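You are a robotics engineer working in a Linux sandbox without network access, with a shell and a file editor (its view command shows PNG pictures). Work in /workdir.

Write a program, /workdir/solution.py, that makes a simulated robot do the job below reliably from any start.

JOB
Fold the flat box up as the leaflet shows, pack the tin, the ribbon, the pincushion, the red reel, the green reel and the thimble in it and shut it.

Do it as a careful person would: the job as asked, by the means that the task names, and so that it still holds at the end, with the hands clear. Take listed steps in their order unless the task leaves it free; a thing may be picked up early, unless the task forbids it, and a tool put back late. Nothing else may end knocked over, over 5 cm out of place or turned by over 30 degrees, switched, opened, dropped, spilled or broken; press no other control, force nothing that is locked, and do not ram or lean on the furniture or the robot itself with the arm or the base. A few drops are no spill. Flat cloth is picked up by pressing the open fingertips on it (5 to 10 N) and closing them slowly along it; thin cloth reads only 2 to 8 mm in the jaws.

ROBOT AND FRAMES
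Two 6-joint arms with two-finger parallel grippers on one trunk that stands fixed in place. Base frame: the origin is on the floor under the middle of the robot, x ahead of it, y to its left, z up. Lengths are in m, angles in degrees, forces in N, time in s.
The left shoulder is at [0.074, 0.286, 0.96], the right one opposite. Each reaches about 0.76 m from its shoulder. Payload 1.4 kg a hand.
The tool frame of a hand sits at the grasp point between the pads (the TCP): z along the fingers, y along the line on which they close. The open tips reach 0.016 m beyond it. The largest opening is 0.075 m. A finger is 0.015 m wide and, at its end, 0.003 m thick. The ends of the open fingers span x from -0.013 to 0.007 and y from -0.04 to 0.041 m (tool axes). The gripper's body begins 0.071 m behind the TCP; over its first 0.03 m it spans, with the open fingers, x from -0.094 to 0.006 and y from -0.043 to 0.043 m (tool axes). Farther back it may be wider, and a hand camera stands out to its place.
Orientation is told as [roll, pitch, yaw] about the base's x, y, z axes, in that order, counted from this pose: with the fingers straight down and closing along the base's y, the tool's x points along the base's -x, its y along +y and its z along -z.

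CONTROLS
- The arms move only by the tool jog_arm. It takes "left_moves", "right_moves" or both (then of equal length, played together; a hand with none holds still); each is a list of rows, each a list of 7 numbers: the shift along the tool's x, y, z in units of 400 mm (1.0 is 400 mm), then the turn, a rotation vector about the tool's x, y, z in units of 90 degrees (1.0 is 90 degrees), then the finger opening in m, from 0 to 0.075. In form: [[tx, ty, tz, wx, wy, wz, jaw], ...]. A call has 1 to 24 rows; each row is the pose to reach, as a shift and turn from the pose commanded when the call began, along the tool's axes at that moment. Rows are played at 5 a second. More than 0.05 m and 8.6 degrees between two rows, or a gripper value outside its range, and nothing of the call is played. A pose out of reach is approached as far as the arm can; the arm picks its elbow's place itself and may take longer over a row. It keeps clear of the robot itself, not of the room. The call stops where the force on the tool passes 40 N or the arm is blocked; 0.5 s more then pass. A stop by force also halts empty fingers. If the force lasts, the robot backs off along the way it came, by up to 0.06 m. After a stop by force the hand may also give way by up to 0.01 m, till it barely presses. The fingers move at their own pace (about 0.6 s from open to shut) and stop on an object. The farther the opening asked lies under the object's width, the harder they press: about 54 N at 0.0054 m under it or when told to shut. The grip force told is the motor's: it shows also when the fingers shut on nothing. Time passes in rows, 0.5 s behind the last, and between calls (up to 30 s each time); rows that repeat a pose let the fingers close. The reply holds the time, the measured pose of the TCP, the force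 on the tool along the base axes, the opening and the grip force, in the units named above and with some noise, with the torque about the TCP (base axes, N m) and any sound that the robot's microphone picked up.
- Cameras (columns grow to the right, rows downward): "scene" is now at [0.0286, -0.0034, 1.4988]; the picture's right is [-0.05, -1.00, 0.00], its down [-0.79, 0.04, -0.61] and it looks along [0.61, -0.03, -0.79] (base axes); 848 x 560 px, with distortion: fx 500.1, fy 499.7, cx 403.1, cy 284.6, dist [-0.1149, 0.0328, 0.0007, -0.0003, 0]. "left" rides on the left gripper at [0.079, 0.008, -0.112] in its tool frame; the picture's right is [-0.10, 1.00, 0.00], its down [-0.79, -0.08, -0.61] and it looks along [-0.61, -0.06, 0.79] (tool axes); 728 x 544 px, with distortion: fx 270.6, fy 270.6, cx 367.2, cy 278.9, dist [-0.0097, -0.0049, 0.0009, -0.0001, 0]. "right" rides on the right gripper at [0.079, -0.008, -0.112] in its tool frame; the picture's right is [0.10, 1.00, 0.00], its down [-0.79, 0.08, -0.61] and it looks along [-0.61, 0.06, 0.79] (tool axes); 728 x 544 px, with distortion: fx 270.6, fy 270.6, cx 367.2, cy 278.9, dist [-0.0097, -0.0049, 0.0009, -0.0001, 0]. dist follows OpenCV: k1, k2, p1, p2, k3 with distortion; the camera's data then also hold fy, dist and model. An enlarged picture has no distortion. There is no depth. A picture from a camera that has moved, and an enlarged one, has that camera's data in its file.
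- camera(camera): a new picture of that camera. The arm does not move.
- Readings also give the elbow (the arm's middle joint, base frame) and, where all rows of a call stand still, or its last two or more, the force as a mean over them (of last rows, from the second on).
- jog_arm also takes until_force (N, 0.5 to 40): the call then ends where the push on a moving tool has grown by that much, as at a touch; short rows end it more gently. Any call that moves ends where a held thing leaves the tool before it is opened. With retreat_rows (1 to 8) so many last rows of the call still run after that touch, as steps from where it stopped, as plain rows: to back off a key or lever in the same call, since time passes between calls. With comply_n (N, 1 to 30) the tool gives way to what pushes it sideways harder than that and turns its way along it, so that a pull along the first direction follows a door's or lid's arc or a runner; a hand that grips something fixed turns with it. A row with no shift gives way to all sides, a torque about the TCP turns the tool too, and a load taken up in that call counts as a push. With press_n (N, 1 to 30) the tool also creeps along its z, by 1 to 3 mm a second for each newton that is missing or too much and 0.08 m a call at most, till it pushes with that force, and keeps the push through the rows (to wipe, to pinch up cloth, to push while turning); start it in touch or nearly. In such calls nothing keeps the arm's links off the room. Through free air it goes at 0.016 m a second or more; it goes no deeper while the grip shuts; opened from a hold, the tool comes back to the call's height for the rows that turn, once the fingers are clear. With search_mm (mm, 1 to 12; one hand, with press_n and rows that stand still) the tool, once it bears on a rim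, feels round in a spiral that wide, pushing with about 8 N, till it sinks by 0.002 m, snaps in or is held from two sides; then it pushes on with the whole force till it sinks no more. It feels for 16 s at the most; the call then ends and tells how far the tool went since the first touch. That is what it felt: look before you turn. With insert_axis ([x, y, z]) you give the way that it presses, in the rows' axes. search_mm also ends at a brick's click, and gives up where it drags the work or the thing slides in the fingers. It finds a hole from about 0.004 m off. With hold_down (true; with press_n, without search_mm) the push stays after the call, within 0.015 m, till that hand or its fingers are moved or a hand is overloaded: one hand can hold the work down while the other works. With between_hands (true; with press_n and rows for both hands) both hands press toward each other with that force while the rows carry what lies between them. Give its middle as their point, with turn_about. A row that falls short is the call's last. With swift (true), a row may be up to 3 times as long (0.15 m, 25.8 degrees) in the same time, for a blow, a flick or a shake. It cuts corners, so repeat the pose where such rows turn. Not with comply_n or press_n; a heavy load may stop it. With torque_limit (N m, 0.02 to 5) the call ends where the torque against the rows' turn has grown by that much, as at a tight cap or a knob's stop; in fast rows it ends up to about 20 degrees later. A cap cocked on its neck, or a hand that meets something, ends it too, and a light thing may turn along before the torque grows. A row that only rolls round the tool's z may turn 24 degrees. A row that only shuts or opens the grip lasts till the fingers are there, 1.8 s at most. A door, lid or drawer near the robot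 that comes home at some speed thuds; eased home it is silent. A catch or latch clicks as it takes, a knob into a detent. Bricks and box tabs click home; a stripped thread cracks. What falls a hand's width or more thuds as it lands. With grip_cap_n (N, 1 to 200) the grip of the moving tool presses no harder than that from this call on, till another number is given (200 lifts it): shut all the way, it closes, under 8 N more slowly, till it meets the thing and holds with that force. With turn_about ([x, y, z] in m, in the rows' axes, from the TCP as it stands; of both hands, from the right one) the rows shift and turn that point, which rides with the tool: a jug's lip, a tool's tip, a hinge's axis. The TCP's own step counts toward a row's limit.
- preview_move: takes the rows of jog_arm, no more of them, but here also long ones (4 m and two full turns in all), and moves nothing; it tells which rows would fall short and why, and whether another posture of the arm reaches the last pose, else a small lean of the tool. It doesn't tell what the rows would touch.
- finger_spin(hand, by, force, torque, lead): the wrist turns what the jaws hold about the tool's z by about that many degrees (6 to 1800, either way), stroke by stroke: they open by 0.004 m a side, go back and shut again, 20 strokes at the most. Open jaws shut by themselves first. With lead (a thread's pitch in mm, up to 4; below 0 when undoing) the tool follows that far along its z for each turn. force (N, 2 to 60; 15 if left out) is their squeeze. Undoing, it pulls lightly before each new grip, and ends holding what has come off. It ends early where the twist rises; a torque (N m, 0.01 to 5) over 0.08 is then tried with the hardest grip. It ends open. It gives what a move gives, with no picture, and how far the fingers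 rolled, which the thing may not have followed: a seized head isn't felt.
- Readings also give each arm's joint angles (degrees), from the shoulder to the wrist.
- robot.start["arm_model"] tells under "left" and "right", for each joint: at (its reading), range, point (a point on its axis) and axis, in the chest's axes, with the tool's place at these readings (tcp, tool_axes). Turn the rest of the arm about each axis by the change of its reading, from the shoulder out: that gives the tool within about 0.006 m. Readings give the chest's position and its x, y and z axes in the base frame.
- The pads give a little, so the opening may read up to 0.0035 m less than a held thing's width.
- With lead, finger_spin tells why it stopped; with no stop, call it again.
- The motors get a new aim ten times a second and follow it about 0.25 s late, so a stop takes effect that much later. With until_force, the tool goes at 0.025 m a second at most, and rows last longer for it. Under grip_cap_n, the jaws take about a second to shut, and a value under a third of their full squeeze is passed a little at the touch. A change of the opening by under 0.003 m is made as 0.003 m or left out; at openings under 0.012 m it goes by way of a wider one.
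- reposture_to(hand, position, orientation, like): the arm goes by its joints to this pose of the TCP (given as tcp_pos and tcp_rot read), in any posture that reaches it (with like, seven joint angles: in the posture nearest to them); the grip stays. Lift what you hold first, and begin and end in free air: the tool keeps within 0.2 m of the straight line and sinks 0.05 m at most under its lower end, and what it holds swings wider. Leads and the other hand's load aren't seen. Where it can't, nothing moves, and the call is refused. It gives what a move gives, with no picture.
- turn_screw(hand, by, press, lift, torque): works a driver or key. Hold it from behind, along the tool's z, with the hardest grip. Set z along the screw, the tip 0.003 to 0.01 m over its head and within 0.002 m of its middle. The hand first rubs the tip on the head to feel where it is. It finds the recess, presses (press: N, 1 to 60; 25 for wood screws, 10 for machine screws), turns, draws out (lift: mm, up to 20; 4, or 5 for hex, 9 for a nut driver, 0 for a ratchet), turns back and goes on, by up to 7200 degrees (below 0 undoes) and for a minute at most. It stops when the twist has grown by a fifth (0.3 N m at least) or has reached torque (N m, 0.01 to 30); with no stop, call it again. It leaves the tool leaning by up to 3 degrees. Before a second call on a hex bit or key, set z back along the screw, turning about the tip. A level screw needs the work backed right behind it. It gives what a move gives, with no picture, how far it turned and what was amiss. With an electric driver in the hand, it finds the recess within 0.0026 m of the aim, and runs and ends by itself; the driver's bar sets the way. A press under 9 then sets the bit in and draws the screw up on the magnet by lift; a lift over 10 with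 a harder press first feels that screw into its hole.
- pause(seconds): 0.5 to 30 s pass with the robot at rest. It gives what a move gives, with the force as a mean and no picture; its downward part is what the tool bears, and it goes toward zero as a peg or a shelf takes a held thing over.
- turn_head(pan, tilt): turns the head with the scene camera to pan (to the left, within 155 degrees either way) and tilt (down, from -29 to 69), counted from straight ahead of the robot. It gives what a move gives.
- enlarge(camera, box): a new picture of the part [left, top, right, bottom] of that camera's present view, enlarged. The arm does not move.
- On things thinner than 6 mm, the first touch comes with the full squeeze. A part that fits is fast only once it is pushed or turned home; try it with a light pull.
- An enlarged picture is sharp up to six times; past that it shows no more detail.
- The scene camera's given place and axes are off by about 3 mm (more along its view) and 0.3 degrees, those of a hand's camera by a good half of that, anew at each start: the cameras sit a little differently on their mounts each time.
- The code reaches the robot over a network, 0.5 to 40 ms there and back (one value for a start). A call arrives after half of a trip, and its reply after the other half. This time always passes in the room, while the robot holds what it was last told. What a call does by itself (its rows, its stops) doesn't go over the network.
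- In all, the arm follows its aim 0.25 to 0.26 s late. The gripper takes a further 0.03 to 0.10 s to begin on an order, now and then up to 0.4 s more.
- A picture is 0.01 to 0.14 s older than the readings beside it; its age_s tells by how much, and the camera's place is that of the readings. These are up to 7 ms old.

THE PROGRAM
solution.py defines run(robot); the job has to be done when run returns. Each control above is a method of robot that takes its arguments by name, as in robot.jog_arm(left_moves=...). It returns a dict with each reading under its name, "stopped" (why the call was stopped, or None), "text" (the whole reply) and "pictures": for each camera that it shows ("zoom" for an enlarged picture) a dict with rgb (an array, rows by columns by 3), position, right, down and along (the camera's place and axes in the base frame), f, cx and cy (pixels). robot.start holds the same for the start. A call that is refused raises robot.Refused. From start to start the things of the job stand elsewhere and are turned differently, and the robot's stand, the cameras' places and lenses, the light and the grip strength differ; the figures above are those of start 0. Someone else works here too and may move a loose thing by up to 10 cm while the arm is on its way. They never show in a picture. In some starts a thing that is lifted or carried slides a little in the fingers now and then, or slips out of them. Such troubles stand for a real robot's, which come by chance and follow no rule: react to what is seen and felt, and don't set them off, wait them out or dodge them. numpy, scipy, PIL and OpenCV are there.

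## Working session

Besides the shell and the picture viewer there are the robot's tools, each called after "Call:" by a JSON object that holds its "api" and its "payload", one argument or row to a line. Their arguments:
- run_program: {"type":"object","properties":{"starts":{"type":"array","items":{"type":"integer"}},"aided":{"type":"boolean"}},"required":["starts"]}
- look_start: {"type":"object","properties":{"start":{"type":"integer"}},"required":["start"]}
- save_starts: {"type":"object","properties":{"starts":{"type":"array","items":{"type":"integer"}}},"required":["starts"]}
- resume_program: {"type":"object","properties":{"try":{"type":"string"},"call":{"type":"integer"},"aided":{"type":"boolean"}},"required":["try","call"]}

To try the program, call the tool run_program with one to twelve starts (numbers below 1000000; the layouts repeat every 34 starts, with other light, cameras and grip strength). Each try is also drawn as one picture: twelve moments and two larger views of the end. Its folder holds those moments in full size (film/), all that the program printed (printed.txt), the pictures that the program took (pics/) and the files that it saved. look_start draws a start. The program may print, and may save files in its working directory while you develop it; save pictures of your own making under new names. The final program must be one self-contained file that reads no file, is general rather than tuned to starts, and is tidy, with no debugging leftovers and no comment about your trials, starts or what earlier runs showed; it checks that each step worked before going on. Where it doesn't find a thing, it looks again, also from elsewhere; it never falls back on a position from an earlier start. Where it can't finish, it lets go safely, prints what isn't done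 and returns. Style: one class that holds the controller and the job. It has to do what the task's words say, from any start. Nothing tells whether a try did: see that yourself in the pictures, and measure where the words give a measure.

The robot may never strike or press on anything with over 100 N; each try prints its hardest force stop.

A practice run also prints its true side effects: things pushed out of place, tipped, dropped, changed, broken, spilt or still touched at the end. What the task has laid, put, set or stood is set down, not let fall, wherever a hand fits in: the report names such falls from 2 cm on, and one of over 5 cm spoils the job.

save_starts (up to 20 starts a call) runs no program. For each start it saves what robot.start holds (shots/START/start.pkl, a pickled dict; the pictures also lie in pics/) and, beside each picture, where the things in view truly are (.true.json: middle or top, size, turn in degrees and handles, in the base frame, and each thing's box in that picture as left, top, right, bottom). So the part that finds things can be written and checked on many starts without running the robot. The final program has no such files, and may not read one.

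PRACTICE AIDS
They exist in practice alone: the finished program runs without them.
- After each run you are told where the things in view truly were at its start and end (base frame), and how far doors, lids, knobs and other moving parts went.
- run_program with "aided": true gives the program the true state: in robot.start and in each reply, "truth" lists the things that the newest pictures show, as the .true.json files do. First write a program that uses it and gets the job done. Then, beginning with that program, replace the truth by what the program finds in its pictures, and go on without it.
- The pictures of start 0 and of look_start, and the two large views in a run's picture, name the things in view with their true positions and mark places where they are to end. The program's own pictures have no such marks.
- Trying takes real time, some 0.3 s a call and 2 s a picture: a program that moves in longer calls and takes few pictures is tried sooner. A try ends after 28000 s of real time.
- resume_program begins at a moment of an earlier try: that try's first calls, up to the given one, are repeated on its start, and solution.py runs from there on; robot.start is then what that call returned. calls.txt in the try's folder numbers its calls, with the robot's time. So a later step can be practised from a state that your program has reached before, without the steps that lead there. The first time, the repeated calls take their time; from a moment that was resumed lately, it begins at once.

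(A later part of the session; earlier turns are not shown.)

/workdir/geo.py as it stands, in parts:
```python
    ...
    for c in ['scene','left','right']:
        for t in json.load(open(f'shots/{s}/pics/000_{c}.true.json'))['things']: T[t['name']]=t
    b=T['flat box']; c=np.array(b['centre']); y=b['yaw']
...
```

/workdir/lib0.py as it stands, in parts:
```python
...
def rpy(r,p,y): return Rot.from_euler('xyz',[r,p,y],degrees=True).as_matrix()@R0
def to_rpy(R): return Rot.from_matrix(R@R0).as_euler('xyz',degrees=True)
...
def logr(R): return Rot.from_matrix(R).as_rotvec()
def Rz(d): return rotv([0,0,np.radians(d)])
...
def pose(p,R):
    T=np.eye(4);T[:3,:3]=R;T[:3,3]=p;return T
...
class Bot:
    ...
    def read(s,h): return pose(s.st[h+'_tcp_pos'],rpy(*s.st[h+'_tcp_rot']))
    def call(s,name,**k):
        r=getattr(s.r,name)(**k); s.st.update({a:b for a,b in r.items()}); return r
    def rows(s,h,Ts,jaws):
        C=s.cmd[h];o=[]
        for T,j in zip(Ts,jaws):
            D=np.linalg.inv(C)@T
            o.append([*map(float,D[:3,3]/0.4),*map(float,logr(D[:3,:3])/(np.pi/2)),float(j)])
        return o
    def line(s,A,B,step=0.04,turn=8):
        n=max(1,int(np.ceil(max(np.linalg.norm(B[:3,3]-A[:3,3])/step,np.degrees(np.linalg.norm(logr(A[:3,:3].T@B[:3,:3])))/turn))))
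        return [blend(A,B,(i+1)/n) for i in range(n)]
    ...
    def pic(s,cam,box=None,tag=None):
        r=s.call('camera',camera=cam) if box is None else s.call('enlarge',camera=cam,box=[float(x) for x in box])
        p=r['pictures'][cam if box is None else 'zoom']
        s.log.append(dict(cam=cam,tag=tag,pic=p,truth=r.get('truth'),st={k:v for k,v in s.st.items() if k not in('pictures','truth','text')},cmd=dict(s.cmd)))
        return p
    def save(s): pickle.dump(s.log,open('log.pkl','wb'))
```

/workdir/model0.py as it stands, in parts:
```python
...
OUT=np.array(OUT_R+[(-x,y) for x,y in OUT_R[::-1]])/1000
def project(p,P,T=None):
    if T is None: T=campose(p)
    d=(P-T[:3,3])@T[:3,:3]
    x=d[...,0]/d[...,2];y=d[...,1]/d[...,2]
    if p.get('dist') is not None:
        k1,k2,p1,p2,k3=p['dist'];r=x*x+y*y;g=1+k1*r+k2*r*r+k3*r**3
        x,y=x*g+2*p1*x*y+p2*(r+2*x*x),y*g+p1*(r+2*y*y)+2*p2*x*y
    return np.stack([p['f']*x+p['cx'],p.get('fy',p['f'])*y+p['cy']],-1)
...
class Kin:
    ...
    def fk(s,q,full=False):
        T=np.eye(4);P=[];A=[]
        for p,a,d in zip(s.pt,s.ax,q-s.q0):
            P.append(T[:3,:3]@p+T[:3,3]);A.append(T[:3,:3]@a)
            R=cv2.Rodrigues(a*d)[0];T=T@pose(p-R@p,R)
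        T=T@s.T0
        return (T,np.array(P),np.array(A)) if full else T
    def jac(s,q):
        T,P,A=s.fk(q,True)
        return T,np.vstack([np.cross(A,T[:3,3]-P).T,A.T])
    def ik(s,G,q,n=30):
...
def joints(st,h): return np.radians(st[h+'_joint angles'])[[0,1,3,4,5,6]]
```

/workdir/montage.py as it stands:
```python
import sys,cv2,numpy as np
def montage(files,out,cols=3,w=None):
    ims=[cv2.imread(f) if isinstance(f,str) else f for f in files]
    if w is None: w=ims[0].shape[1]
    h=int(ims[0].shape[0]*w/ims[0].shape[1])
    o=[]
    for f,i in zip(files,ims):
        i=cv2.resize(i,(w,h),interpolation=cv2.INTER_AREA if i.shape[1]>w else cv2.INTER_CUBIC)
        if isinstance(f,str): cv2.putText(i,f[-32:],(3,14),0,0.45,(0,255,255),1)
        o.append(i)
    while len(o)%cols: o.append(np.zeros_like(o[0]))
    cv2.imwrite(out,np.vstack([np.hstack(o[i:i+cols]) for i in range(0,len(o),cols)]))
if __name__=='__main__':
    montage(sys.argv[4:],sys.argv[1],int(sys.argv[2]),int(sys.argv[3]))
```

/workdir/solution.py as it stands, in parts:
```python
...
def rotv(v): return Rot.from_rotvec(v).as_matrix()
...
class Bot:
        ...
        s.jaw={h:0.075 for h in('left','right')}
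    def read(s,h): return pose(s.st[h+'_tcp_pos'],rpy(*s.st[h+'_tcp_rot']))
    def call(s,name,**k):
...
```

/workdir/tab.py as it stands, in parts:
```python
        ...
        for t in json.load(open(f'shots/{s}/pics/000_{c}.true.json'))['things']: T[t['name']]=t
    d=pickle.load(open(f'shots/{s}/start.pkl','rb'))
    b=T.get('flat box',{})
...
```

```bash
cd /workdir
cat > lib1.py <<'E'
HANDS=('left','right')
def unit(v): v=np.array(v,float);return v/np.linalg.norm(v)
def frame(z,y):
    z=unit(z);y=np.array(y,float);y=unit(y-z*(y@z));return np.c_[np.cross(y,z),y,z]
def tool(p,R,at=(-0.003,0,0.016)): return pose(np.array(p)-R@np.array(at),R)
class Bot2(Bot):
    def __init__(s,robot,model=None,dq=None):
        Bot.__init__(s,robot);model=model or robot.start['arm_model']
        s.K={h:Kin(model[h],np.array([0,0,0.96])) for h in HANDS}
        s.dq={h:np.radians(dq[h]) if dq else np.zeros(6) for h in HANDS}
        s.dead=np.radians([.22,1.35,1.0,.8,.75,.85])
        s.lead={h:np.zeros(6) for h in HANDS};s.q={h:joints(s.st,h)+s.dq[h] for h in HANDS}
        s.jaw={h:s.st[h+'_grip_width'] for h in HANDS}
    def goal(s,h): return s.K[h].fk(s.q[h])
    def qnow(s,h): return s.K[h].ik(s.read(h),joints(s.st,h))[0]+s.dq[h]
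    def now(s,h): return s.K[h].fk(s.qnow(h))
    def err(s,h):
        M=s.now(h);C=s.goal(h)
        return np.round((M[:3,3]-C[:3,3])*1000,1),np.round(np.degrees(logr(M[:3,:3]@C[:3,:3].T)),1)
    def sync(s,h):
        q=joints(s.st,h);T=s.K[h].fk(q)
        s.call('reposture_to',hand=h,position=T[:3,3].tolist(),orientation=to_rpy(T[:3,:3]).tolist(),like=s.st[h+'_joint angles'])
        s.cmd[h]=T;s.q[h]=q+s.dq[h];s.lead[h]=np.zeros(6)
    def plan(s,h,Ts):
        q=s.q[h];o=[];K=s.K[h]
        for T in Ts:
            q,e=K.ik(T,q);m=q-s.dq[h]
            if e>1e-3 or (m<K.lim[:,0]+.03).any() or (m>K.lim[:,1]-.03).any(): raise Exception(f'unreachable {h} {T[:3,3]} {np.degrees(m)} {e}')
            o.append(q)
        return o
    def playq(s,Q,jaws=None,**k):
        n=max(len(v) for v in Q.values());C={};J={}
        for h,qs in Q.items():
            qs=list(qs)+[qs[-1]]*(n-len(qs));C[h]=[]
            for q in qs:
                s.lead[h]=np.clip(s.lead[h]+np.clip(10*(q-s.q[h]),-.025,.025),-s.dead,s.dead);s.q[h]=q
                C[h].append(s.K[h].fk(q-s.dq[h]+s.lead[h]))
            j=(jaws or {}).get(h);j=s.jaw[h] if j is None else j
            J[h]=list(j)+[j[-1]]*(n-len(j)) if np.ndim(j) else [j]*n;s.jaw[h]=J[h][-1]
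        for i in range(0,n,24):
            r=s.call('jog_arm',**{h+'_moves':s.rows(h,C[h][i:i+24],J[h][i:i+24]) for h in Q},**k)
            for h in Q: s.cmd[h]=C[h][i:i+24][-1]
            if r['stopped']: print('STOP',r['stopped']);break
            t=r['text'].split('\n');x=[l for l in t if ':' not in l or not l.startswith(('clock','left','right','chest','head'))]
            if x: print('   note',x)
        return r
    def path(s,h,Ts,jaw=None,step=0.02,turn=4,hold=2,**k):
        P=[];A=s.goal(h)
        for T in Ts: P+=s.line(A,T,step,turn);A=T
        qs=s.plan(h,P)
        if isinstance(jaw,tuple): jaw=np.linspace(*jaw,len(qs)+1)[1:]
        return s.playq({h:qs+[qs[-1]]*hold},{h:jaw},**k)
    def go(s,h,T,jaw=None,**k): return s.path(h,[T],jaw,**k)
    def grip(s,h,jaw,n=4,**k): return s.playq({h:[s.q[h]]*n},{h:jaw},**k)
    def swing(s,h,T,jaw=None,seed=None):
        q=s.K[h].ik(T,s.q[h] if seed is None else seed,80)[0];n=int(np.abs(q-s.q[h]).max()/np.radians(3))+1
        s.plan(h,[T]) if seed is None else None
        return s.playq({h:list(np.linspace(s.q[h],q,n+1)[1:])+[q]*2},{h:jaw})
    def parts(s):
        T=s.log[-1]['truth'] or [];o={t['name'][9:]:t['now'] for t in T if 'now' in t and abs(t['now'])>0.4}
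        for t in T:
            if t['name']=='flat box': o['box']=t['centre'],t['yaw'],t['tilt']
        return o
    def look(s,P=None,size=0.16,tag='',cam='scene'):
        if P is None: s.pic(cam,None,tag)
        else:
            if not hasattr(s,'sc'): s.sc=s.pic('scene')
            p=s.sc;u=project(p,np.array(P));r=size*p['f']/np.linalg.norm(P-p['position'])
            s.pic('scene',np.clip([u[0]-r,u[1]-r*.66,u[0]+r,u[1]+r*.66],0,[848,560,848,560]),tag)
        print(tag,s.parts())
E
cat > cal3.py <<'E'
from cal0 import *
out=pickle.load(open('tmp/cal1.pkl','rb'));st=pickle.load(open('shots/19/start.pkl','rb'))
K={h:Kin(st['arm_model'][h],np.array([0,0,0.96])) for h in('left','right')}
DQ={}
for h in K:
    D=[o for o in out if o['h']==h and o['n']>220];x=np.zeros(6);W=np.array([1,1,1,.1,.1,.1])
    for it in range(5):
        A=[];b=[]
        for o in D:
            T,J=K[h].jac(o['q']+x);A.append(J*W[:,None]);b.append(W*np.r_[(o['Tt']-T)[:3,3],logr(o['Tt'][:3,:3]@T[:3,:3].T)])
        x+=np.linalg.lstsq(np.vstack(A),np.concatenate(b),rcond=None)[0]
    DQ[h]=np.degrees(x).round(2).tolist();print(np.std(b,0)*1000)
open('s19.py','w').write(f"DQ={DQ}\nMODEL={st['arm_model']}\nB=pose([0.356,0.097,0.74],Rz(-3.2))\n");print(DQ)
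E
python3 cal3.py
cat > exp.py <<'E'
def P(x,y,z): return B[:3,:3]@(np.array([x,y,z])/1000)+B[:3,3]
def D(x,y,z): return B[:3,:3]@unit([x,y,z])
def run(robot):
  b=Bot2(robot,MODEL,DQ)
  try:
    for h in HANDS: b.sync(h)
    b.call('turn_head',pan=15,tilt=62)
    b.go('left',pose([0.27,0.42,0.95],rpy(0,0,0)),jaw=0.075)
    cam=np.array([0.03,0,1.5]);c=np.array([0.36,0.02,0.98]);v=unit(c-cam);side=unit(np.cross([0,0,1],v))
    for R in (frame(side,v),frame(side,np.cross(v,side))):
        try:
            b.go('right',pose(c+side*0.08,R),jaw=0.075);b.look(c,0.16,'grip');b.log[-1]['T']=b.now('right');print(b.err('right'))
        except Exception as e: print(e)
    # holder
    RH=frame(D(0.3,1,-1.0),D(-1,0,0))
    b.go('right',tool(P(-10,-10,60),RH),jaw=0.05);print('hover',b.err('right'))
    b.go('right',tool(P(-10,-10,8),RH));print(b.err('right'))
    for z in (0,-8,-16):
        b.go('right',tool(P(-10,-10,z),RH));print(z,b.err('right'),b.st['right_contact_force'])
    th=np.radians(20);RF=frame(D(-np.sin(th),0,-np.cos(th)),D(np.cos(th),0,-np.sin(th)))
    at=(-0.003,0.0375,0.016)
    b.path('left',[tool(P(150,100,150),RF,at),tool(P(150,40,30),RF,at)]);print(b.err('left'))
    b.go('left',tool(P(150,40,-4),RF,at));print('down',b.err('left'),b.st['left_contact_force']);b.look(P(60,0,0),.2,'down');b.look(cam='left')
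    for x,z in ((140,-3),(130,-3),(126,10),(115,25),(95,38),(75,40),(60,30)):
        b.go('left',tool(P(x,40,z),RF,at),step=0.004);print(x,z,b.err('left'),b.st['left_contact_force']);b.look(cam='left')
    b.path('left',[tool(P(120,40,40),RF,at),tool(P(140,40,100),RF,at)]);b.look(cam='left')
    b.call('pause',seconds=10);b.look(cam='left')
  finally: b.save()
E
cat > mk.sh <<'E'
cat lib0.py model0.py lib1.py s19.py exp.py > solution.py
E
sh mk.sh
```

```text
[0.6093 1.1284 0.4012 0.1752 0.2424 0.2497]
[1.8219 2.3625 1.5055 0.4673 0.9719 0.4623]
{'left': [-0.34, 0.15, 0.7, -0.84, 0.55, 3.64], 'right': [-2.09, 0.73, 0.8, 2.84, 0.0, 2.44]}
```

Call:
{"api": "run_program", "payload": {
  "starts": [19],
  "aided": true
}}

```text
start 19: the program crashed; ended at 18 s after 10 calls; force stops 0; side effects: kit box is still touched; picture: runs/007_start19/film.png
truly, at the start (base frame, m): flat box middle [0.356, 0.097, 0.741], turned -3.0 degrees; tin middle [0.455, -0.147, 0.75], turned -59.0 degrees; flat box inside top [0.356, 0.099, 0.743], turned -3.0 degrees; ribbon middle [0.536, -0.123, 0.75], turned -149.0 degrees; pincushion middle [0.611, -0.041, 0.754], turned -13.0 degrees; red reel middle [0.578, -0.215, 0.755], turned -128.0 degrees; green reel middle [0.695, -0.074, 0.755], turned -25.0 degrees; thimble middle [0.322, -0.168, 0.751], turned -140.0 degrees; flat box left side middle [0.243, 0.103, 0.741], turned to -0.0 degrees (shut 90.0, open 0.0); flat box back wall middle [0.361, 0.19, 0.741], turned to -0.0 degrees (shut 90.0, open 0.0); flat box left back ear middle [0.249, 0.196, 0.741], turned to 0.0 degrees (shut 90.0, open 0.0); flat box front wall middle [0.351, 0.004, 0.741], turned to -0.0 degrees (shut 90.0, open 0.0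); flat box left front ear middle [0.238, 0.011, 0.741], turned to -0.0 degrees (shut 90.0, open 0.0); flat box wall top middle [0.349, -0.026, 0.741], turned to -0.0 degrees (shut 90.0, open 0.0); flat box right side middle [0.469, 0.091, 0.741], turned to -0.0 degrees (shut 90.0, open 0.0); flat box inner wall middle [0.347, -0.055, 0.741], turned to -0.0 degrees (shut 90.0, open 0.0)
truly, at the end (base frame, m): flat box middle [0.358, 0.102, 0.741], turned -3.0 degrees; tin middle [0.455, -0.147, 0.75], turned -59.0 degrees; flat box inside top [0.359, 0.104, 0.743], turned -3.0 degrees; ribbon middle [0.536, -0.123, 0.75], turned -149.0 degrees; pincushion middle [0.611, -0.041, 0.754], turned -13.0 degrees; red reel middle [0.578, -0.215, 0.755], turned -128.0 degrees; green reel middle [0.695, -0.074, 0.755], turned -25.0 degrees; thimble middle [0.322, -0.168, 0.751], turned -140.0 degrees; flat box front wall middle [0.353, 0.009, 0.742], turned to 0.0 degrees (shut 90.0, open 0.0); flat box back wall middle [0.364, 0.195, 0.741], turned to 0.0 degrees (shut 90.0, open 0.0); flat box right side middle [0.471, 0.096, 0.742], turned to 0.0 degrees (shut 90.0, open 0.0); flat box left side middle [0.245, 0.109, 0.742], turned to 0.0 degrees (shut 90.0, open 0.0); flat box wall top middle [0.351, -0.021, 0.742], turned to 0.0 degrees (shut 90.0, open 0.0); flat box right front ear middle [0.466, 0.003, 0.742], turned to 0.0 degrees (shut 90.0, open 0.0); flat box right back ear middle [0.477, 0.188, 0.742], turned to 0.0 degrees (shut 90.0, open 0.0); flat box left front ear middle [0.24, 0.016, 0.742], turned to 0.0 degrees (shut 90.0, open 0.0)
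truly, parts that move: flat box left side turns from 90 (shut) to 0 (open) degrees: -0 at the start, -0 to -0 on the way, 0 at the end; flat box back wall turns from 90 (shut) to 0 (open) degrees: -0 at the start, -0 to -0 on the way, 0 at the end; flat box left back ear turns from 90 (shut) to 0 (open) degrees: 0 at the start, 0 to 0 on the way, 0 at the end; flat box front wall turns from 90 (shut) to 0 (open) degrees: -0 at the start, -0 to -0 on the way, 0 at the end; flat box left front ear turns from 90 (shut) to 0 (open) degrees: -0 at the start, -0 to -0 on the way, 0 at the end; flat box wall top turns from 90 (shut) to 0 (open) degrees: -0 at the start, -0 to -0 on the way, 0 at the end; flat box right side turns from 90 (shut) to 0 (open) degrees: -0 at the start, -0 to -0 on the way, 0 at the end; flat box inner wall turns from 90 (shut) to 0 (open) degrees: -0 at the start, -0 to -0 on the way, 0 at the end
unreachable right [ 0.2794 -0.1741  1.0163] [25.1239  9.1716 86.3493 86.5049 87.1484 27.1109] 6.187651779843151e-08
unreachable right [0.3458 0.0661 0.9845] [ 33.0579  28.5096 119.6038 -37.8655  24.7639 118.6446] 1.554371453183356e-05
hover (array([ 0.3, -3. , -2. ]), array([-0.8,  0.2, -0.4]))
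(array([1.3, 4.3, 6.3]), array([ 1.3, -0.7,  0.5]))
0 (array([ 5.8, 10.1, 14.3]), array([ 3.3, -2. ,  0.8])) [-1.4, -0.9, 6.1]
-8 (array([10.1, 16.4, 22.1]), array([ 4.4, -3. ,  1. ])) [-2.0, -2.7, 6.1]
-16 (array([14.8, 23.2, 30.1]), array([ 5.7, -3.9,  1. ])) [-1.6, -2.9, 7.0]
Traceback (most recent call last):
  File "solution.py", line 189, in run
    b.path('left',[tool(P(150,100,150),RF,at),tool(P(150,40,30),RF,at)]);print(b.err('left'))
    ~~~~~~^^^^^^^^^^^^^^^^^^^^^^^^^^^^^^^^^^^^^^^^^^^^^^^^^^^^^^^^^^^^^^
  File "solution.py", line 144, in path
    qs=s.plan(h,P)
  File "solution.py", line 122, in plan
    if e>1e-3 or (m<K.lim[:,0]+.03).any() or (m>K.lim[:,1]-.03).any(): raise Exception(f'unreachable {h} {T[:3,3]} {np.degrees(m)} {e}')
                                                                       ^^^^^^^^^^^^^^^^^^^^^^^^^^^^^^^^^^^^^^^^^^^^^^^^^^^^^^^^^^^^^^^^^
Exception: unreachable left [0.4112 0.2688 0.9286] [  8.805   37.4496  67.8072  88.0299  84.403  -57.5312] 1.1172746153254032e-06
```

```bash
cd /workdir; cat > exp.py <<'E'
def P(x,y,z): return B[:3,:3]@(np.array([x,y,z])/1000)+B[:3,3]
def D(x,y,z): return B[:3,:3]@unit([x,y,z])
def run(robot):
  b=Bot2(robot,MODEL,DQ)
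  try:
    for h in HANDS: b.sync(h)
    b.call('turn_head',pan=15,tilt=62)
    b.go('left',pose([0.27,0.42,0.95],rpy(0,0,0)),jaw=0.075)
    cam=np.array([0.03,0,1.5]);c=np.array([0.38,0.0,1.0]);v=unit(c-cam)
    z=np.array([.6,.75,-.2]);z=unit(z-v*(z@v));seed=np.radians([45,10,90,0,90,0])
    for R,j in ((frame(z,np.cross(v,z)),.075),(frame(z,v),.075),(frame(z,-v),0),(frame(z,np.cross(v,z)),0)):
        if R[0,0]==frame(z,np.cross(v,z))[0,0] and R[2,0]>0: R=frame(z,-np.cross(v,z))
        b.swing('right',pose(c+z*0.08,R),jaw=j,seed=seed);b.call('pause',seconds=1);b.look(c,0.17,'grip');b.log[-1]['T']=b.now('right');print(b.err('right'),np.degrees(b.q['right']))
    RH=frame(D(0,0.25,-1.0),D(-1,0,0))
    b.swing('right',tool(P(30,-20,100),RH),jaw=0.05);print('hover',b.err('right'))
    b.go('right',tool(P(30,-20,10),RH));print(b.err('right'))
    for z in (4,-2,-8):
        b.go('right',tool(P(30,-20,z),RH));print(z,b.err('right'),b.st['right_contact_force'])
    th=np.radians(25);RF=frame(D(np.sin(th),0,-np.cos(th)),D(-1,0,0))
    at=(-0.003,0.0375,0.016)
    b.swing('left',tool(P(-150,60,120),RF,at));b.path('left',[tool(P(-150,45,20),RF,at)]);print(b.err('left'),np.degrees(b.q['left']))
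    b.go('left',tool(P(-150,45,-4),RF,at));print('down',b.err('left'),b.st['left_contact_force']);b.look(P(-60,0,0),.2,'down');b.look(cam='left')
    for x,z in ((140,-3),(128,-3),(122,10),(112,25),(95,38),(75,40),(60,30)):
        b.go('left',tool(P(-x,45,z),RF,at),step=0.004);print(x,z,b.err('left'),b.st['left_contact_force']);b.look(cam='left')
    b.path('left',[tool(P(-120,45,40),RF,at),tool(P(-140,45,100),RF,at)]);b.look(cam='left')
    b.call('pause',seconds=10);b.look(cam='left')
  finally: b.save()
E
sh mk.sh
```

```text
(no output)
```

Call:
{"api": "run_program", "payload": {
  "starts": [19],
  "aided": true
}}

```text
start 19: the program crashed; ended at 66 s after 30 calls; force stops 0; side effects: none; picture: runs/008_start19/film.png
truly, at the start (base frame, m): flat box middle [0.356, 0.097, 0.741], turned -3.0 degrees; tin middle [0.455, -0.147, 0.75], turned -59.0 degrees; flat box inside top [0.356, 0.099, 0.743], turned -3.0 degrees; ribbon middle [0.536, -0.123, 0.75], turned -149.0 degrees; pincushion middle [0.611, -0.041, 0.754], turned -13.0 degrees; red reel middle [0.578, -0.215, 0.755], turned -128.0 degrees; green reel middle [0.695, -0.074, 0.755], turned -25.0 degrees; thimble middle [0.322, -0.168, 0.751], turned -140.0 degrees; flat box left side middle [0.243, 0.103, 0.741], turned to -0.0 degrees (shut 90.0, open 0.0); flat box back wall middle [0.361, 0.19, 0.741], turned to -0.0 degrees (shut 90.0, open 0.0); flat box left back ear middle [0.249, 0.196, 0.741], turned to 0.0 degrees (shut 90.0, open 0.0); flat box front wall middle [0.351, 0.004, 0.741], turned to -0.0 degrees (shut 90.0, open 0.0); flat box left front ear middle [0.238, 0.011, 0.741], turned to -0.0 degrees (shut 90.0, open 0.0); flat box wall top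 middle [0.349, -0.026, 0.741], turned to -0.0 degrees (shut 90.0, open 0.0); flat box right side middle [0.469, 0.091, 0.741], turned to -0.0 degrees (shut 90.0, open 0.0); flat box inner wall middle [0.347, -0.055, 0.741], turned to -0.0 degrees (shut 90.0, open 0.0)
truly, at the end (base frame, m): flat box middle [0.356, 0.097, 0.741], turned -3.0 degrees; tin middle [0.455, -0.147, 0.75], turned -59.0 degrees; flat box inside top [0.356, 0.099, 0.743], turned -3.0 degrees; ribbon middle [0.536, -0.123, 0.75], turned -149.0 degrees; pincushion middle [0.611, -0.041, 0.754], turned -13.0 degrees; red reel middle [0.578, -0.215, 0.755], turned -128.0 degrees; green reel middle [0.695, -0.074, 0.755], turned -25.0 degrees; thimble middle [0.322, -0.168, 0.751], turned -140.0 degrees; flat box left side middle [0.243, 0.103, 0.741], turned to -0.0 degrees (shut 90.0, open 0.0); flat box left front ear middle [0.238, 0.011, 0.741], turned to -0.0 degrees (shut 90.0, open 0.0); flat box front wall middle [0.351, 0.004, 0.741], turned to -0.0 degrees (shut 90.0, open 0.0); flat box left back ear middle [0.249, 0.196, 0.741], turned to 0.0 degrees (shut 90.0, open 0.0); flat box wall top middle [0.349, -0.026, 0.741], turned to -0.0 degrees (shut 90.0, open 0.0); flat box back wall middle [0.361, 0.19, 0.741], turned to -0.0 degrees (shut 90.0, open 0.0); flat box inner wall middle [0.347, -0.055, 0.741], turned to -0.0 degrees (shut 90.0, open 0.0); flat box right side middle [0.469, 0.091, 0.741], turned to -0.0 degrees (shut 90.0, open 0.0)
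truly, parts that move: flat box left side turns from 90 (shut) to 0 (open) degrees: -0 at the start, -0 to -0 on the way, -0 at the end; flat box back wall turns from 90 (shut) to 0 (open) degrees: -0 at the start, -0 to -0 on the way, -0 at the end; flat box left back ear turns from 90 (shut) to 0 (open) degrees: 0 at the start, 0 to 0 on the way, 0 at the end; flat box front wall turns from 90 (shut) to 0 (open) degrees: -0 at the start, -0 to -0 on the way, -0 at the end; flat box left front ear turns from 90 (shut) to 0 (open) degrees: -0 at the start, -0 to -0 on the way, -0 at the end; flat box wall top turns from 90 (shut) to 0 (open) degrees: -0 at the start, -0 to -0 on the way, -0 at the end; flat box right side turns from 90 (shut) to 0 (open) degrees: -0 at the start, -0 to -0 on the way, -0 at the end; flat box inner wall turns from 90 (shut) to 0 (open) degrees: -0 at the start, -0 to -0 on the way, -0 at the end
grip {'box': ([0.356, 0.097, 0.741], -3.0, 0)}
(array([ 1.7,  0.2, -6.6]), array([-1.2,  1.1, -0.2])) [ 40.2771  24.6689 134.367  -85.7415  63.6559 -24.4402]
grip {'box': ([0.356, 0.097, 0.741], -3.0, 0)}
(array([-6.1,  0.8, -9.9]), array([22.7, 64.9, 17.2])) [  43.4662   38.3915  132.5645  -97.2442   66.712  -115.4372]
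grip {'box': ([0.356, 0.097, 0.741], -3.0, 0)}
(array([-18.2,  -2.2,  34.1]), array([ 6.7, 18.6,  5.5])) [ 32.3549  32.5986 125.5437 -86.2224  56.0921  68.2942]
grip {'box': ([0.356, 0.097, 0.741], -3.0, 0)}
(array([-15.5,  -3.5,  16.2]), array([ 5.2, 20.4,  5.1])) [ 40.2771  24.6689 134.367  -85.7415  63.6559 -24.4402]
hover (array([-79.6,   8.2,  36.8]), array([ 5.4, 20.1,  5.1]))
(array([-115.3,   11. ,   31.7]), array([ 4.4, 20.4,  6.4]))
4 (array([-116.8,   10.7,   33.8]), array([ 4.5, 20.3,  6.3])) [0.7, 1.4, 0.3]
-2 (array([-118.6,   13. ,   37.5]), array([ 4.7, 20.1,  6.7])) [1.9, 1.4, 1.0]
-8 (array([-120.1,   13.2,   39.3]), array([ 4.8, 19.9,  6.7])) [1.8, 0.6, 2.0]
Traceback (most recent call last):
  File "solution.py", line 188, in run
    b.swing('left',tool(P(-150,60,120),RF,at));b.path('left',[tool(P(-150,45,20),RF,at)]);print(b.err('left'),np.degrees(b.q['left']))
    ~~~~~~~^^^^^^^^^^^^^^^^^^^^^^^^^^^^^^^^^^^
  File "solution.py", line 151, in swing
    s.plan(h,[T]) if seed is None else None
    ~~~~~~^^^^^^^
  File "solution.py", line 122, in plan
    if e>1e-3 or (m<K.lim[:,0]+.03).any() or (m>K.lim[:,1]-.03).any(): raise Exception(f'unreachable {h} {T[:3,3]} {np.degrees(m)} {e}')
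                                                                       ^^^^^^^^^^^^^^^^^^^^^^^^^^^^^^^^^^^^^^^^^^^^^^^^^^^^^^^^^^^^^^^^^
Exception: unreachable left [0.2366 0.1608 0.8903] [ 40.341  -33.8004 152.6902  40.63   104.1095 120.4988] 4.703872624745031e-09
```

```bash
cd /workdir; cat > gv.py <<'E'
exec(open('lib0.py').read());exec(open('model0.py').read())
L=[l for l in pickle.load(open('runs/008_start19/log.pkl','rb')) if l['tag']=='grip'];O=[]
for l in L:
    p=l['pic'];T=l['T'];v=T[:3,:3].T@(T[:3,3]-T[:3,2]*.06-p['position']);v/=np.linalg.norm(v);print(v)
    im=np.clip(p['rgb'][...,::-1]*2.0,0,255).astype(np.uint8)
    k=0 if abs(v[0])>abs(v[1]) else 1
    def pt(a,z):
        q=np.array([-0.003,a,z] if k==0 else [a,0,z]);return tuple(np.round(project(p,T[:3,:3]@q+T[:3,3])).astype(int).tolist())
    for z in np.arange(-.2,.021,.02):
        for a in np.arange(-.1,.101,.02): cv2.circle(im,pt(a,z),2,(0,0,255) if abs(a)<1e-6 or abs(z)<1e-6 else (0,255,255),-1)
    cv2.putText(im,'+xy'[2-k]+'+',pt(.11,0),0,.6,(0,0,255),2)
    O.append(im)
from montage import montage
montage(O,'tmp/m1.png',2,848)
E
python3 gv.py
```

```text
[ 0.9979 -0.0457  0.0458]
[0.9523 0.3007 0.0531]
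[-0.3991 -0.9164  0.032 ]
[ 0.9128 -0.4044  0.0572]
```

View /workdir/tmp/m1.png

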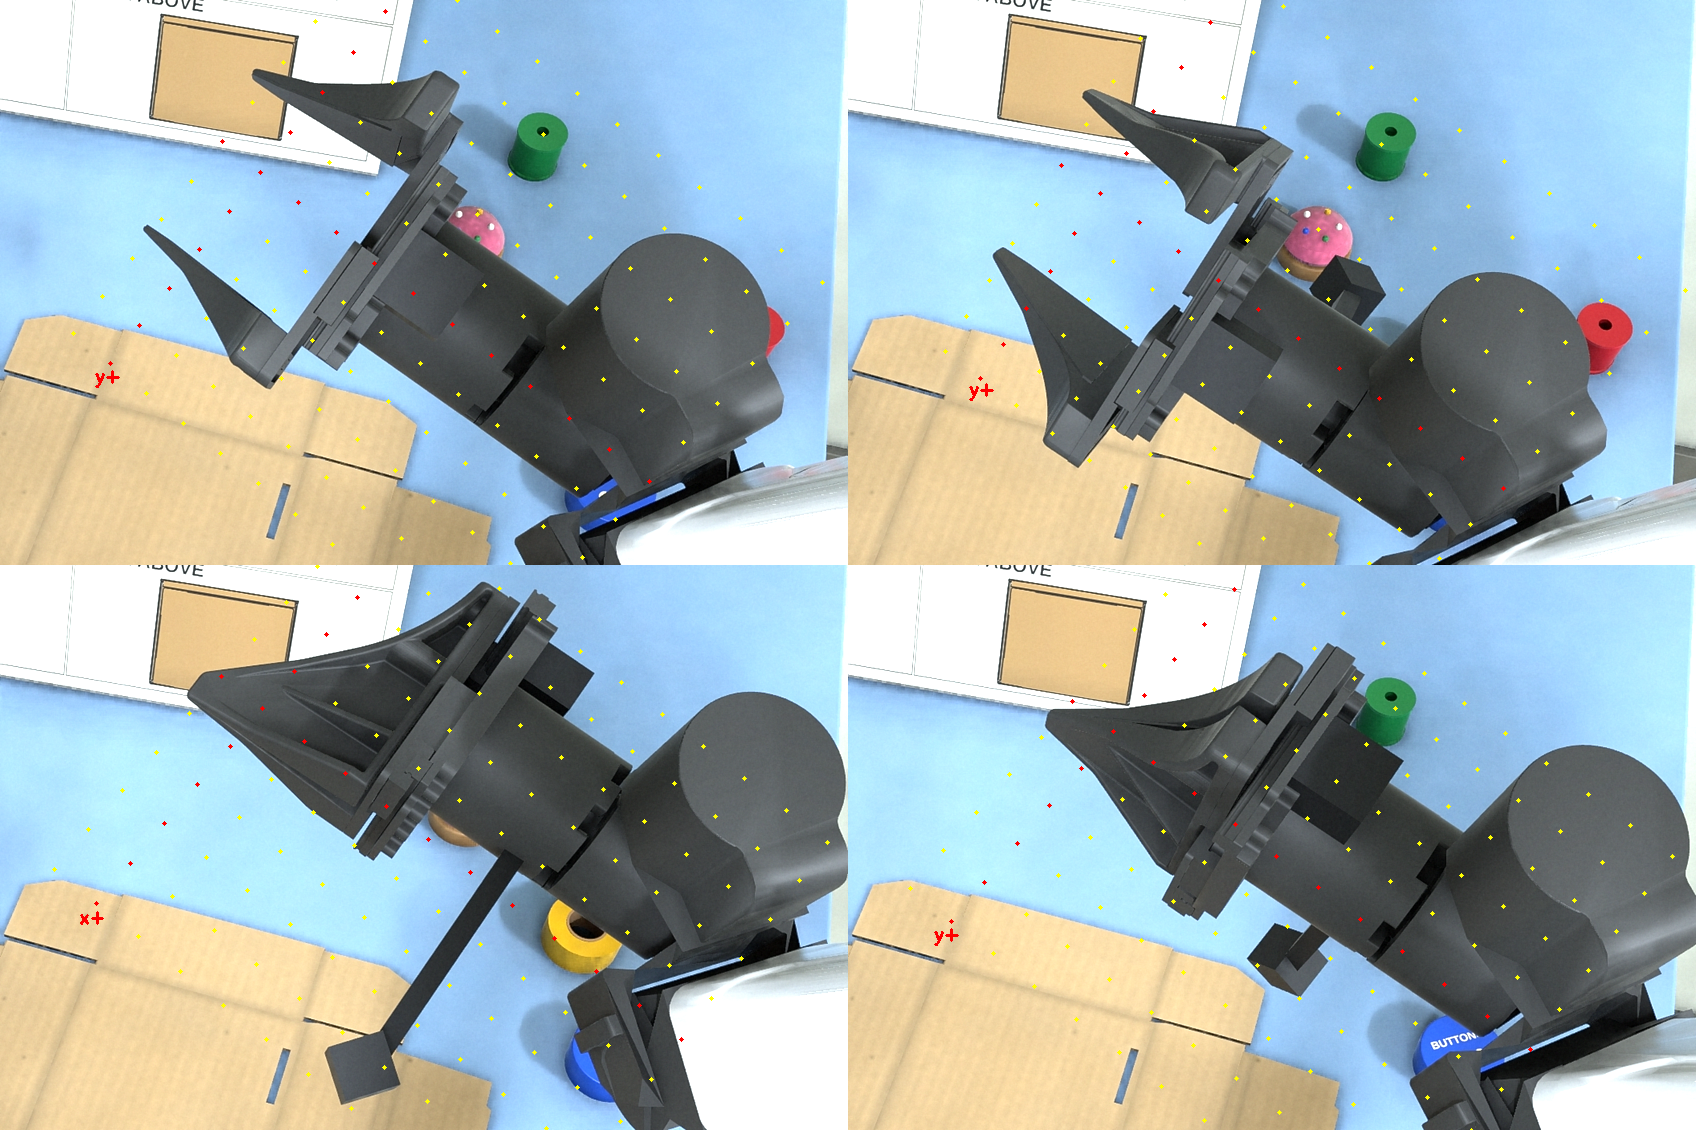

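```bash
cd /workdir
cat > dry.py <<'E'
import pickle,sys,numpy as np
G={};exec(open('solution.py').read(),G);globals().update({k:G[k] for k in('pose','rpy','to_rpy','rotv','Kin','joints')})
def spheres(K,q,jaw):
    T,P,A=K.fk(q,True);L=[]
    for s in(-1,1):
        L+=[(-3,s*(jaw*500+2),10,7),(-8,s*(jaw*500+4),-8,11),(-8,s*(jaw*500+7),-30,14),(-32,s*(jaw*500+7),-32,14)]+[(x,s*(jaw*500+12),-58,15) for x in(-8,-30,-52,-74)]
    L+=[(x,y,-82,16) for x in(-10,-44,-78) for y in(-34,0,34)]+[(-44,0,z,31) for z in(-105,-130,-155)]+[(90,0,-122,20),(55,0,-127,8),(20,0,-127,8)]
    L=np.array(L)/1000;C=L[:,:3]@T[:3,:3].T+T[:3,3]
    C2=[P[4],P[4]-A[4]*0.04,P[3]]+[P[3]+(P[2]-P[3])*f for f in(.25,.5,.75,1)]
    return np.vstack([C,C2]),np.r_[L[:,3],[.04]*7]
class Mock:
    class Refused(Exception):pass
    def __init__(s,n):
        s.start=pickle.load(open(f'shots/{n}/start.pkl','rb'));s.st=dict(s.start)
        s.K={h:Kin(s.start['arm_model'][h],np.array([0,0,.96])) for h in('left','right')}
        s.q={h:joints(s.st,h) for h in s.K};s.T={h:s.K[h].fk(s.q[h]) for h in s.K};s.jaw={h:.075 for h in s.K};s.n=0
    def put(s,h,T):
        q,e=s.K[h].ik(T,s.q[h]);L=s.K[h].lim
        if e>1e-3 or (q<L[:,0]).any() or (q>L[:,1]).any(): print('!! LIMIT',s.n,h,np.degrees(q).round())
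        s.q[h]=q;s.T[h]=T;s.st[h+'_tcp_pos']=T[:3,3].tolist();s.st[h+'_tcp_rot']=to_rpy(T[:3,:3]).tolist();s.st[h+'_joint angles']=np.insert(np.degrees(q),2,0).tolist();s.st[h+'_grip_width']=s.jaw[h]
    def jog_arm(s,left_moves=None,right_moves=None,**k):
        M={h:m for h,m in(('left',left_moves),('right',right_moves)) if m};T0=dict(s.T);d=1;lo=1;s.n+=1
        for i in range(len(next(iter(M.values())))):
            for h,m in M.items():
                r=np.array(m[i]);p=np.array(m[i-1]) if i else np.zeros(7)
                if np.linalg.norm((r-p)[:3])*.4>.05 or np.degrees(np.linalg.norm(G['logr'](rotv(p[3:6]*np.pi/2).T@rotv(r[3:6]*np.pi/2))))>8.6 or not 0<=r[6]<=.075: print('!! STEP',s.n,h,i)
                s.jaw[h]=r[6];s.put(h,T0[h]@pose(r[:3]*.4,rotv(r[3:6]*np.pi/2)))
            (a,ra),(b,rb)=[spheres(s.K[h],s.q[h],s.jaw[h]) for h in s.K]
            d=min(d,(np.linalg.norm(a[:,None]-b,axis=2)-ra[:,None]-rb).min());lo=min(lo,(a[16:,2]-ra[16:]).min()-.74,(b[16:,2]-rb[16:]).min()-.74)
        if d<.02 or lo<.015: print('!! near',s.n,'hands %.0f table %.0f'%(d*1000,lo*1000))
        return dict(s.st,text='')
    def reposture_to(s,hand,position,orientation,like=None):
        if like: s.q[hand]=np.radians(like)[[0,1,3,4,5,6]]
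        s.put(hand,pose(position,rpy(*orientation)));return dict(s.st)
    def camera(s,camera): return dict(s.st)
    def enlarge(s,camera,box): return dict(s.st,pictures={'zoom':s.start['pictures'][camera]})
    def __getattr__(s,n): return lambda **k:dict(s.st)
G['Bot'].save=lambda s:None
if '-v' not in sys.argv: G['print']=lambda *a,**k:None
G['run'](Mock(G.get('START',19)));print('dry ok')
E
cat > exp.py <<'E'
def P(x,y,z): return B[:3,:3]@(np.array([x,y,z])/1000)+B[:3,3]
def D(x,y,z): return B[:3,:3]@unit([x,y,z])
def run(robot):
  b=Bot2(robot,MODEL,DQ)
  try:
    for h in HANDS: b.sync(h)
    b.call('turn_head',pan=15,tilt=62)
    b.go('left',pose([0.27,0.42,0.95],rpy(0,0,0)),jaw=0.075)
    RH=frame(D(0,0.25,-1.0),D(-1,0,0));H=(40,-45)
    b.swing('right',tool(P(*H,100),RH),jaw=0.05);print('hover',b.err('right'))
    b.go('right',tool(P(*H,12),RH));print(b.err('right'))
    for z in (4,-2,-8):
        b.go('right',tool(P(*H,z),RH));print(z,b.err('right'),b.st['right_contact_force'])
    th=np.radians(25);RF=frame(D(np.sin(th),0,-np.cos(th)),D(1,0,0))
    at=(-0.003,-0.0375,0.016);y=55
    b.swing('left',tool(P(-150,y+30,120),RF,at));b.path('left',[tool(P(-150,y,20),RF,at)]);print(b.err('left'),np.degrees(b.q['left']))
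    b.go('left',tool(P(-150,y,-4),RF,at));print('down',b.err('left'),b.st['left_contact_force']);b.look(P(-60,0,0),.2,'down');b.look(cam='left')
    for x,z in ((140,-3),(128,-3),(122,10),(112,25),(95,38),(75,40),(60,30)):
        b.go('left',tool(P(-x,y,z),RF,at),step=0.004);print(x,z,b.err('left'),b.st['left_contact_force']);b.look(cam='left')
    b.path('left',[tool(P(-120,y,40),RF,at),tool(P(-140,y,100),RF,at)]);b.look(cam='left')
    b.call('pause',seconds=10);b.look(cam='left')
  finally: b.save()
E
sh mk.sh; python3 dry.py
```

```text
!! near 14 hands 18 table 66
!! near 15 hands 10 table 66
!! near 16 hands -2 table 66
!! near 17 hands -13 table 66
!! near 18 hands -19 table 66
!! near 19 hands -12 table 66
dry ok
```

```bash
cd /workdir; sed -i 's/RH=frame(D(0,0.25,-1.0),D(-1,0,0));H=(40,-45)/RH=frame(D(0,0.5,-1.0),D(-1,0,0));H=(30,-55)/; s/for z in (4,-2,-8)/for z in (4,-4,-12)/; s/P(\*H,12)/P(*H,16)/' exp.py; sh mk.sh; python3 dry.py
```

```text
!! near 15 hands 17 table 42
!! near 16 hands 12 table 42
!! near 17 hands 5 table 42
!! near 18 hands -2 table 42
!! near 19 hands 1 table 42
dry ok
```

Call:
{"api": "run_program", "payload": {
  "starts": [19],
  "aided": true
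}}

```text
start 19: the program ran to its end; ended at 54 s after 35 calls; force stops 0; side effects: kit box is still touched; picture: runs/009_start19/film.png
truly, at the start (base frame, m): flat box middle [0.356, 0.097, 0.741], turned -3.0 degrees; tin middle [0.455, -0.147, 0.75], turned -59.0 degrees; flat box inside top [0.356, 0.099, 0.743], turned -3.0 degrees; ribbon middle [0.536, -0.123, 0.75], turned -149.0 degrees; pincushion middle [0.611, -0.041, 0.754], turned -13.0 degrees; red reel middle [0.578, -0.215, 0.755], turned -128.0 degrees; green reel middle [0.695, -0.074, 0.755], turned -25.0 degrees; thimble middle [0.322, -0.168, 0.751], turned -140.0 degrees; flat box left side middle [0.243, 0.103, 0.741], turned to -0.0 degrees (shut 90.0, open 0.0); flat box back wall middle [0.361, 0.19, 0.741], turned to -0.0 degrees (shut 90.0, open 0.0); flat box left back ear middle [0.249, 0.196, 0.741], turned to 0.0 degrees (shut 90.0, open 0.0); flat box front wall middle [0.351, 0.004, 0.741], turned to -0.0 degrees (shut 90.0, open 0.0); flat box left front ear middle [0.238, 0.011, 0.741], turned to -0.0 degrees (shut 90.0, open 0.0); flat box wall top middle [0.349, -0.026, 0.741], turned to -0.0 degrees (shut 90.0, open 0.0); flat box right side middle [0.469, 0.091, 0.741], turned to -0.0 degrees (shut 90.0, open 0.0); flat box inner wall middle [0.347, -0.055, 0.741], turned to -0.0 degrees (shut 90.0, open 0.0)
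truly, at the end (base frame, m): flat box middle [0.356, 0.097, 0.741], turned -3.0 degrees; tin middle [0.455, -0.147, 0.75], turned -59.0 degrees; flat box inside top [0.356, 0.099, 0.743], turned -3.0 degrees; pincushion middle [0.611, -0.041, 0.754], turned -13.0 degrees; green reel middle [0.695, -0.074, 0.755], turned -25.0 degrees; thimble middle [0.322, -0.168, 0.751], turned -140.0 degrees; flat box front wall middle [0.351, 0.004, 0.741], turned to 0.0 degrees (shut 90.0, open 0.0); flat box wall top middle [0.349, -0.025, 0.742], turned to -0.0 degrees (shut 90.0, open 0.0); flat box right front ear middle [0.464, -0.001, 0.741], turned to 0.0 degrees (shut 90.0, open 0.0); flat box inner wall middle [0.348, -0.055, 0.742], turned to -0.0 degrees (shut 90.0, open 0.0); flat box right side middle [0.469, 0.091, 0.741], turned to 0.0 degrees (shut 90.0, open 0.0); flat box left front ear middle [0.238, 0.011, 0.741], turned to 0.0 degrees (shut 90.0, open 0.0); flat box left side middle [0.243, 0.104, 0.742], turned to -0.0 degrees (shut 90.0, open 0.0); flat box back wall middle [0.362, 0.191, 0.742], turned to -0.0 degrees (shut 90.0, open 0.0); flat box right back ear middle [0.474, 0.184, 0.742], turned to -0.0 degrees (shut 90.0, open 0.0); flat box left back ear middle [0.249, 0.196, 0.742], turned to -0.0 degrees (shut 90.0, open 0.0)
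truly, parts that move: flat box left side turns from 90 (shut) to 0 (open) degrees: -0 at the start, -0 to -0 on the way, -0 at the end; flat box back wall turns from 90 (shut) to 0 (open) degrees: -0 at the start, -0 to -0 on the way, -0 at the end; flat box left back ear turns from 90 (shut) to 0 (open) degrees: 0 at the start, 0 to 0 on the way, -0 at the end; flat box front wall turns from 90 (shut) to 0 (open) degrees: -0 at the start, -0 to -0 on the way, 0 at the end; flat box left front ear turns from 90 (shut) to 0 (open) degrees: -0 at the start, -0 to -0 on the way, 0 at the end; flat box wall top turns from 90 (shut) to 0 (open) degrees: -0 at the start, -0 to -0 on the way, -0 at the end; flat box right side turns from 90 (shut) to 0 (open) degrees: -0 at the start, -0 to -0 on the way, 0 at the end; flat box inner wall turns from 90 (shut) to 0 (open) degrees: -0 at the start, -0 to -0 on the way, -0 at the end
hover (array([ 2.2, -0.6, -0.1]), array([-0.1, -0.4,  0.1]))
(array([-0.9, -0.8, -1.3]), array([-0.4,  0.2,  0. ]))
4 (array([-1.2, -1.1,  0.4]), array([-0.4,  0.2,  0.1])) [-0.2, 0.4, 3.0]
-4 (array([-1.7, -0.7,  7.7]), array([-0.2,  0.3,  0.1])) [0.9, -0.6, 6.9]
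-12 (array([-1.9, -0.5, 14.9]), array([0. , 0.5, 0.1])) [0.1, -2.8, 10.5]
(array([-3.4, 22.2, 59.9]), array([ 1.3,  1. , -0.1])) [ 59.7312   6.0712 153.9723   5.5389 110.6377 -36.1085]
down (array([-2.2, 20.4, 83.9]), array([ 0.8,  0.7, -0.1])) [0.3, 0.7, 1.7]
down {'box': ([0.356, 0.097, 0.741], -3.0, 0)}
 {'box': ([0.356, 0.097, 0.741], -3.0, 0)}
140 -3 (array([-0.4, 16.2, 80.8]), array([ 0.7,  0.7, -0.2])) [-1.9, 2.5, 0.3]
 {'box': ([0.356, 0.097, 0.741], -3.0, 0)}
128 -3 (array([-0.5, 17.4, 81.8]), array([ 0.7,  0.8, -0.2])) [-2.8, 2.6, 0.1]
 {'box': ([0.356, 0.097, 0.741], -3.0, 0)}
122 10 (array([ 3.4, 12.3, 86.2]), array([-0. ,  0.1, -0.1])) [-1.5, -0.8, -3.5]
 {'box': ([0.356, 0.097, 0.741], -3.0, 0)}
112 25 (array([ 2.9, 12.8, 86.2]), array([-0. ,  0.1, -0.1])) [-1.2, -1.3, -2.7]
 {'box': ([0.356, 0.097, 0.741], -3.0, 0)}
95 38 (array([ 3.6, 11.5, 90.3]), array([-1. , -0.5, -0.2])) [-2.5, 1.3, -2.0]
 {'box': ([0.356, 0.097, 0.741], -3.0, 0)}
75 40 (array([-3. , 21.1, 80.7]), array([ 1.3,  1.5, -0.2])) [-2.8, 1.4, -1.4]
 {'box': ([0.356, 0.097, 0.741], -3.0, 0)}
60 30 (array([ 0.4, 15.2, 83.7]), array([ 0.2,  0.7, -0.1])) [-1.8, 1.6, 0.2]
 {'box': ([0.356, 0.097, 0.741], -3.0, 0)}
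 {'box': ([0.356, 0.097, 0.741], -3.0, 0)}
 {'box': ([0.356, 0.097, 0.741], -3.0, 0)}
```

```bash
cd /workdir; cat > top.py <<'E'
exec(open('lib0.py').read());exec(open('model0.py').read())
from montage import montage
import json
O=[]
def top(p,z,res=0.003):
    X,Y=np.meshgrid(np.arange(1.0,-0.05,-res),np.arange(0.95,-0.5,-res),indexing='ij')
    P=np.stack([X,Y,X*0+z],-1);uv=project(p,P).astype(np.float32)
    d=(P-p['position']);bad=(d@p['along'])/np.linalg.norm(d,axis=2)<0.6;uv[bad]=-1
    im=np.clip(cv2.remap(p['rgb'],uv[...,0],uv[...,1],cv2.INTER_LINEAR)[...,::-1]*1.5,0,255).astype(np.uint8)
    f=lambda x,y:(int((0.95-y)/res),int((1-x)/res))
    for x in np.arange(0,1.01,.1):
        for y in np.arange(-.5,.95,.1): cv2.circle(im,f(x,y),1,(0,0,255) if abs(y)<1e-6 or abs(x-.5)<1e-6 else (0,255,255),-1)
    return im,f
for s in (0,1,3,4,7,9,13,14,16,17,18):
    p=pickle.load(open(f'shots/{s}/start.pkl','rb'))['pictures']['scene'];im,f=top(p,.74)
    t=[t for c in('scene','left','right') for t in json.load(open(f'shots/{s}/pics/000_{c}.true.json'))['things'] if t['name']=='flat box'][0]
    Q=OUT@Rz(t['yaw'])[:2,:2].T+t['centre'][:2];cv2.polylines(im,[np.array([f(*q) for q in Q])],True,(0,255,0))
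    cv2.putText(im,str(s),(5,20),0,.7,(255,255,255),2);O.append(im)
O.append(top(pickle.load(open(f'shots/9/start.pkl','rb'))['pictures']['scene'],.893)[0])
montage(O,'tmp/m1.png',4)
E
python3 top.py
```

```text
(no output)
```

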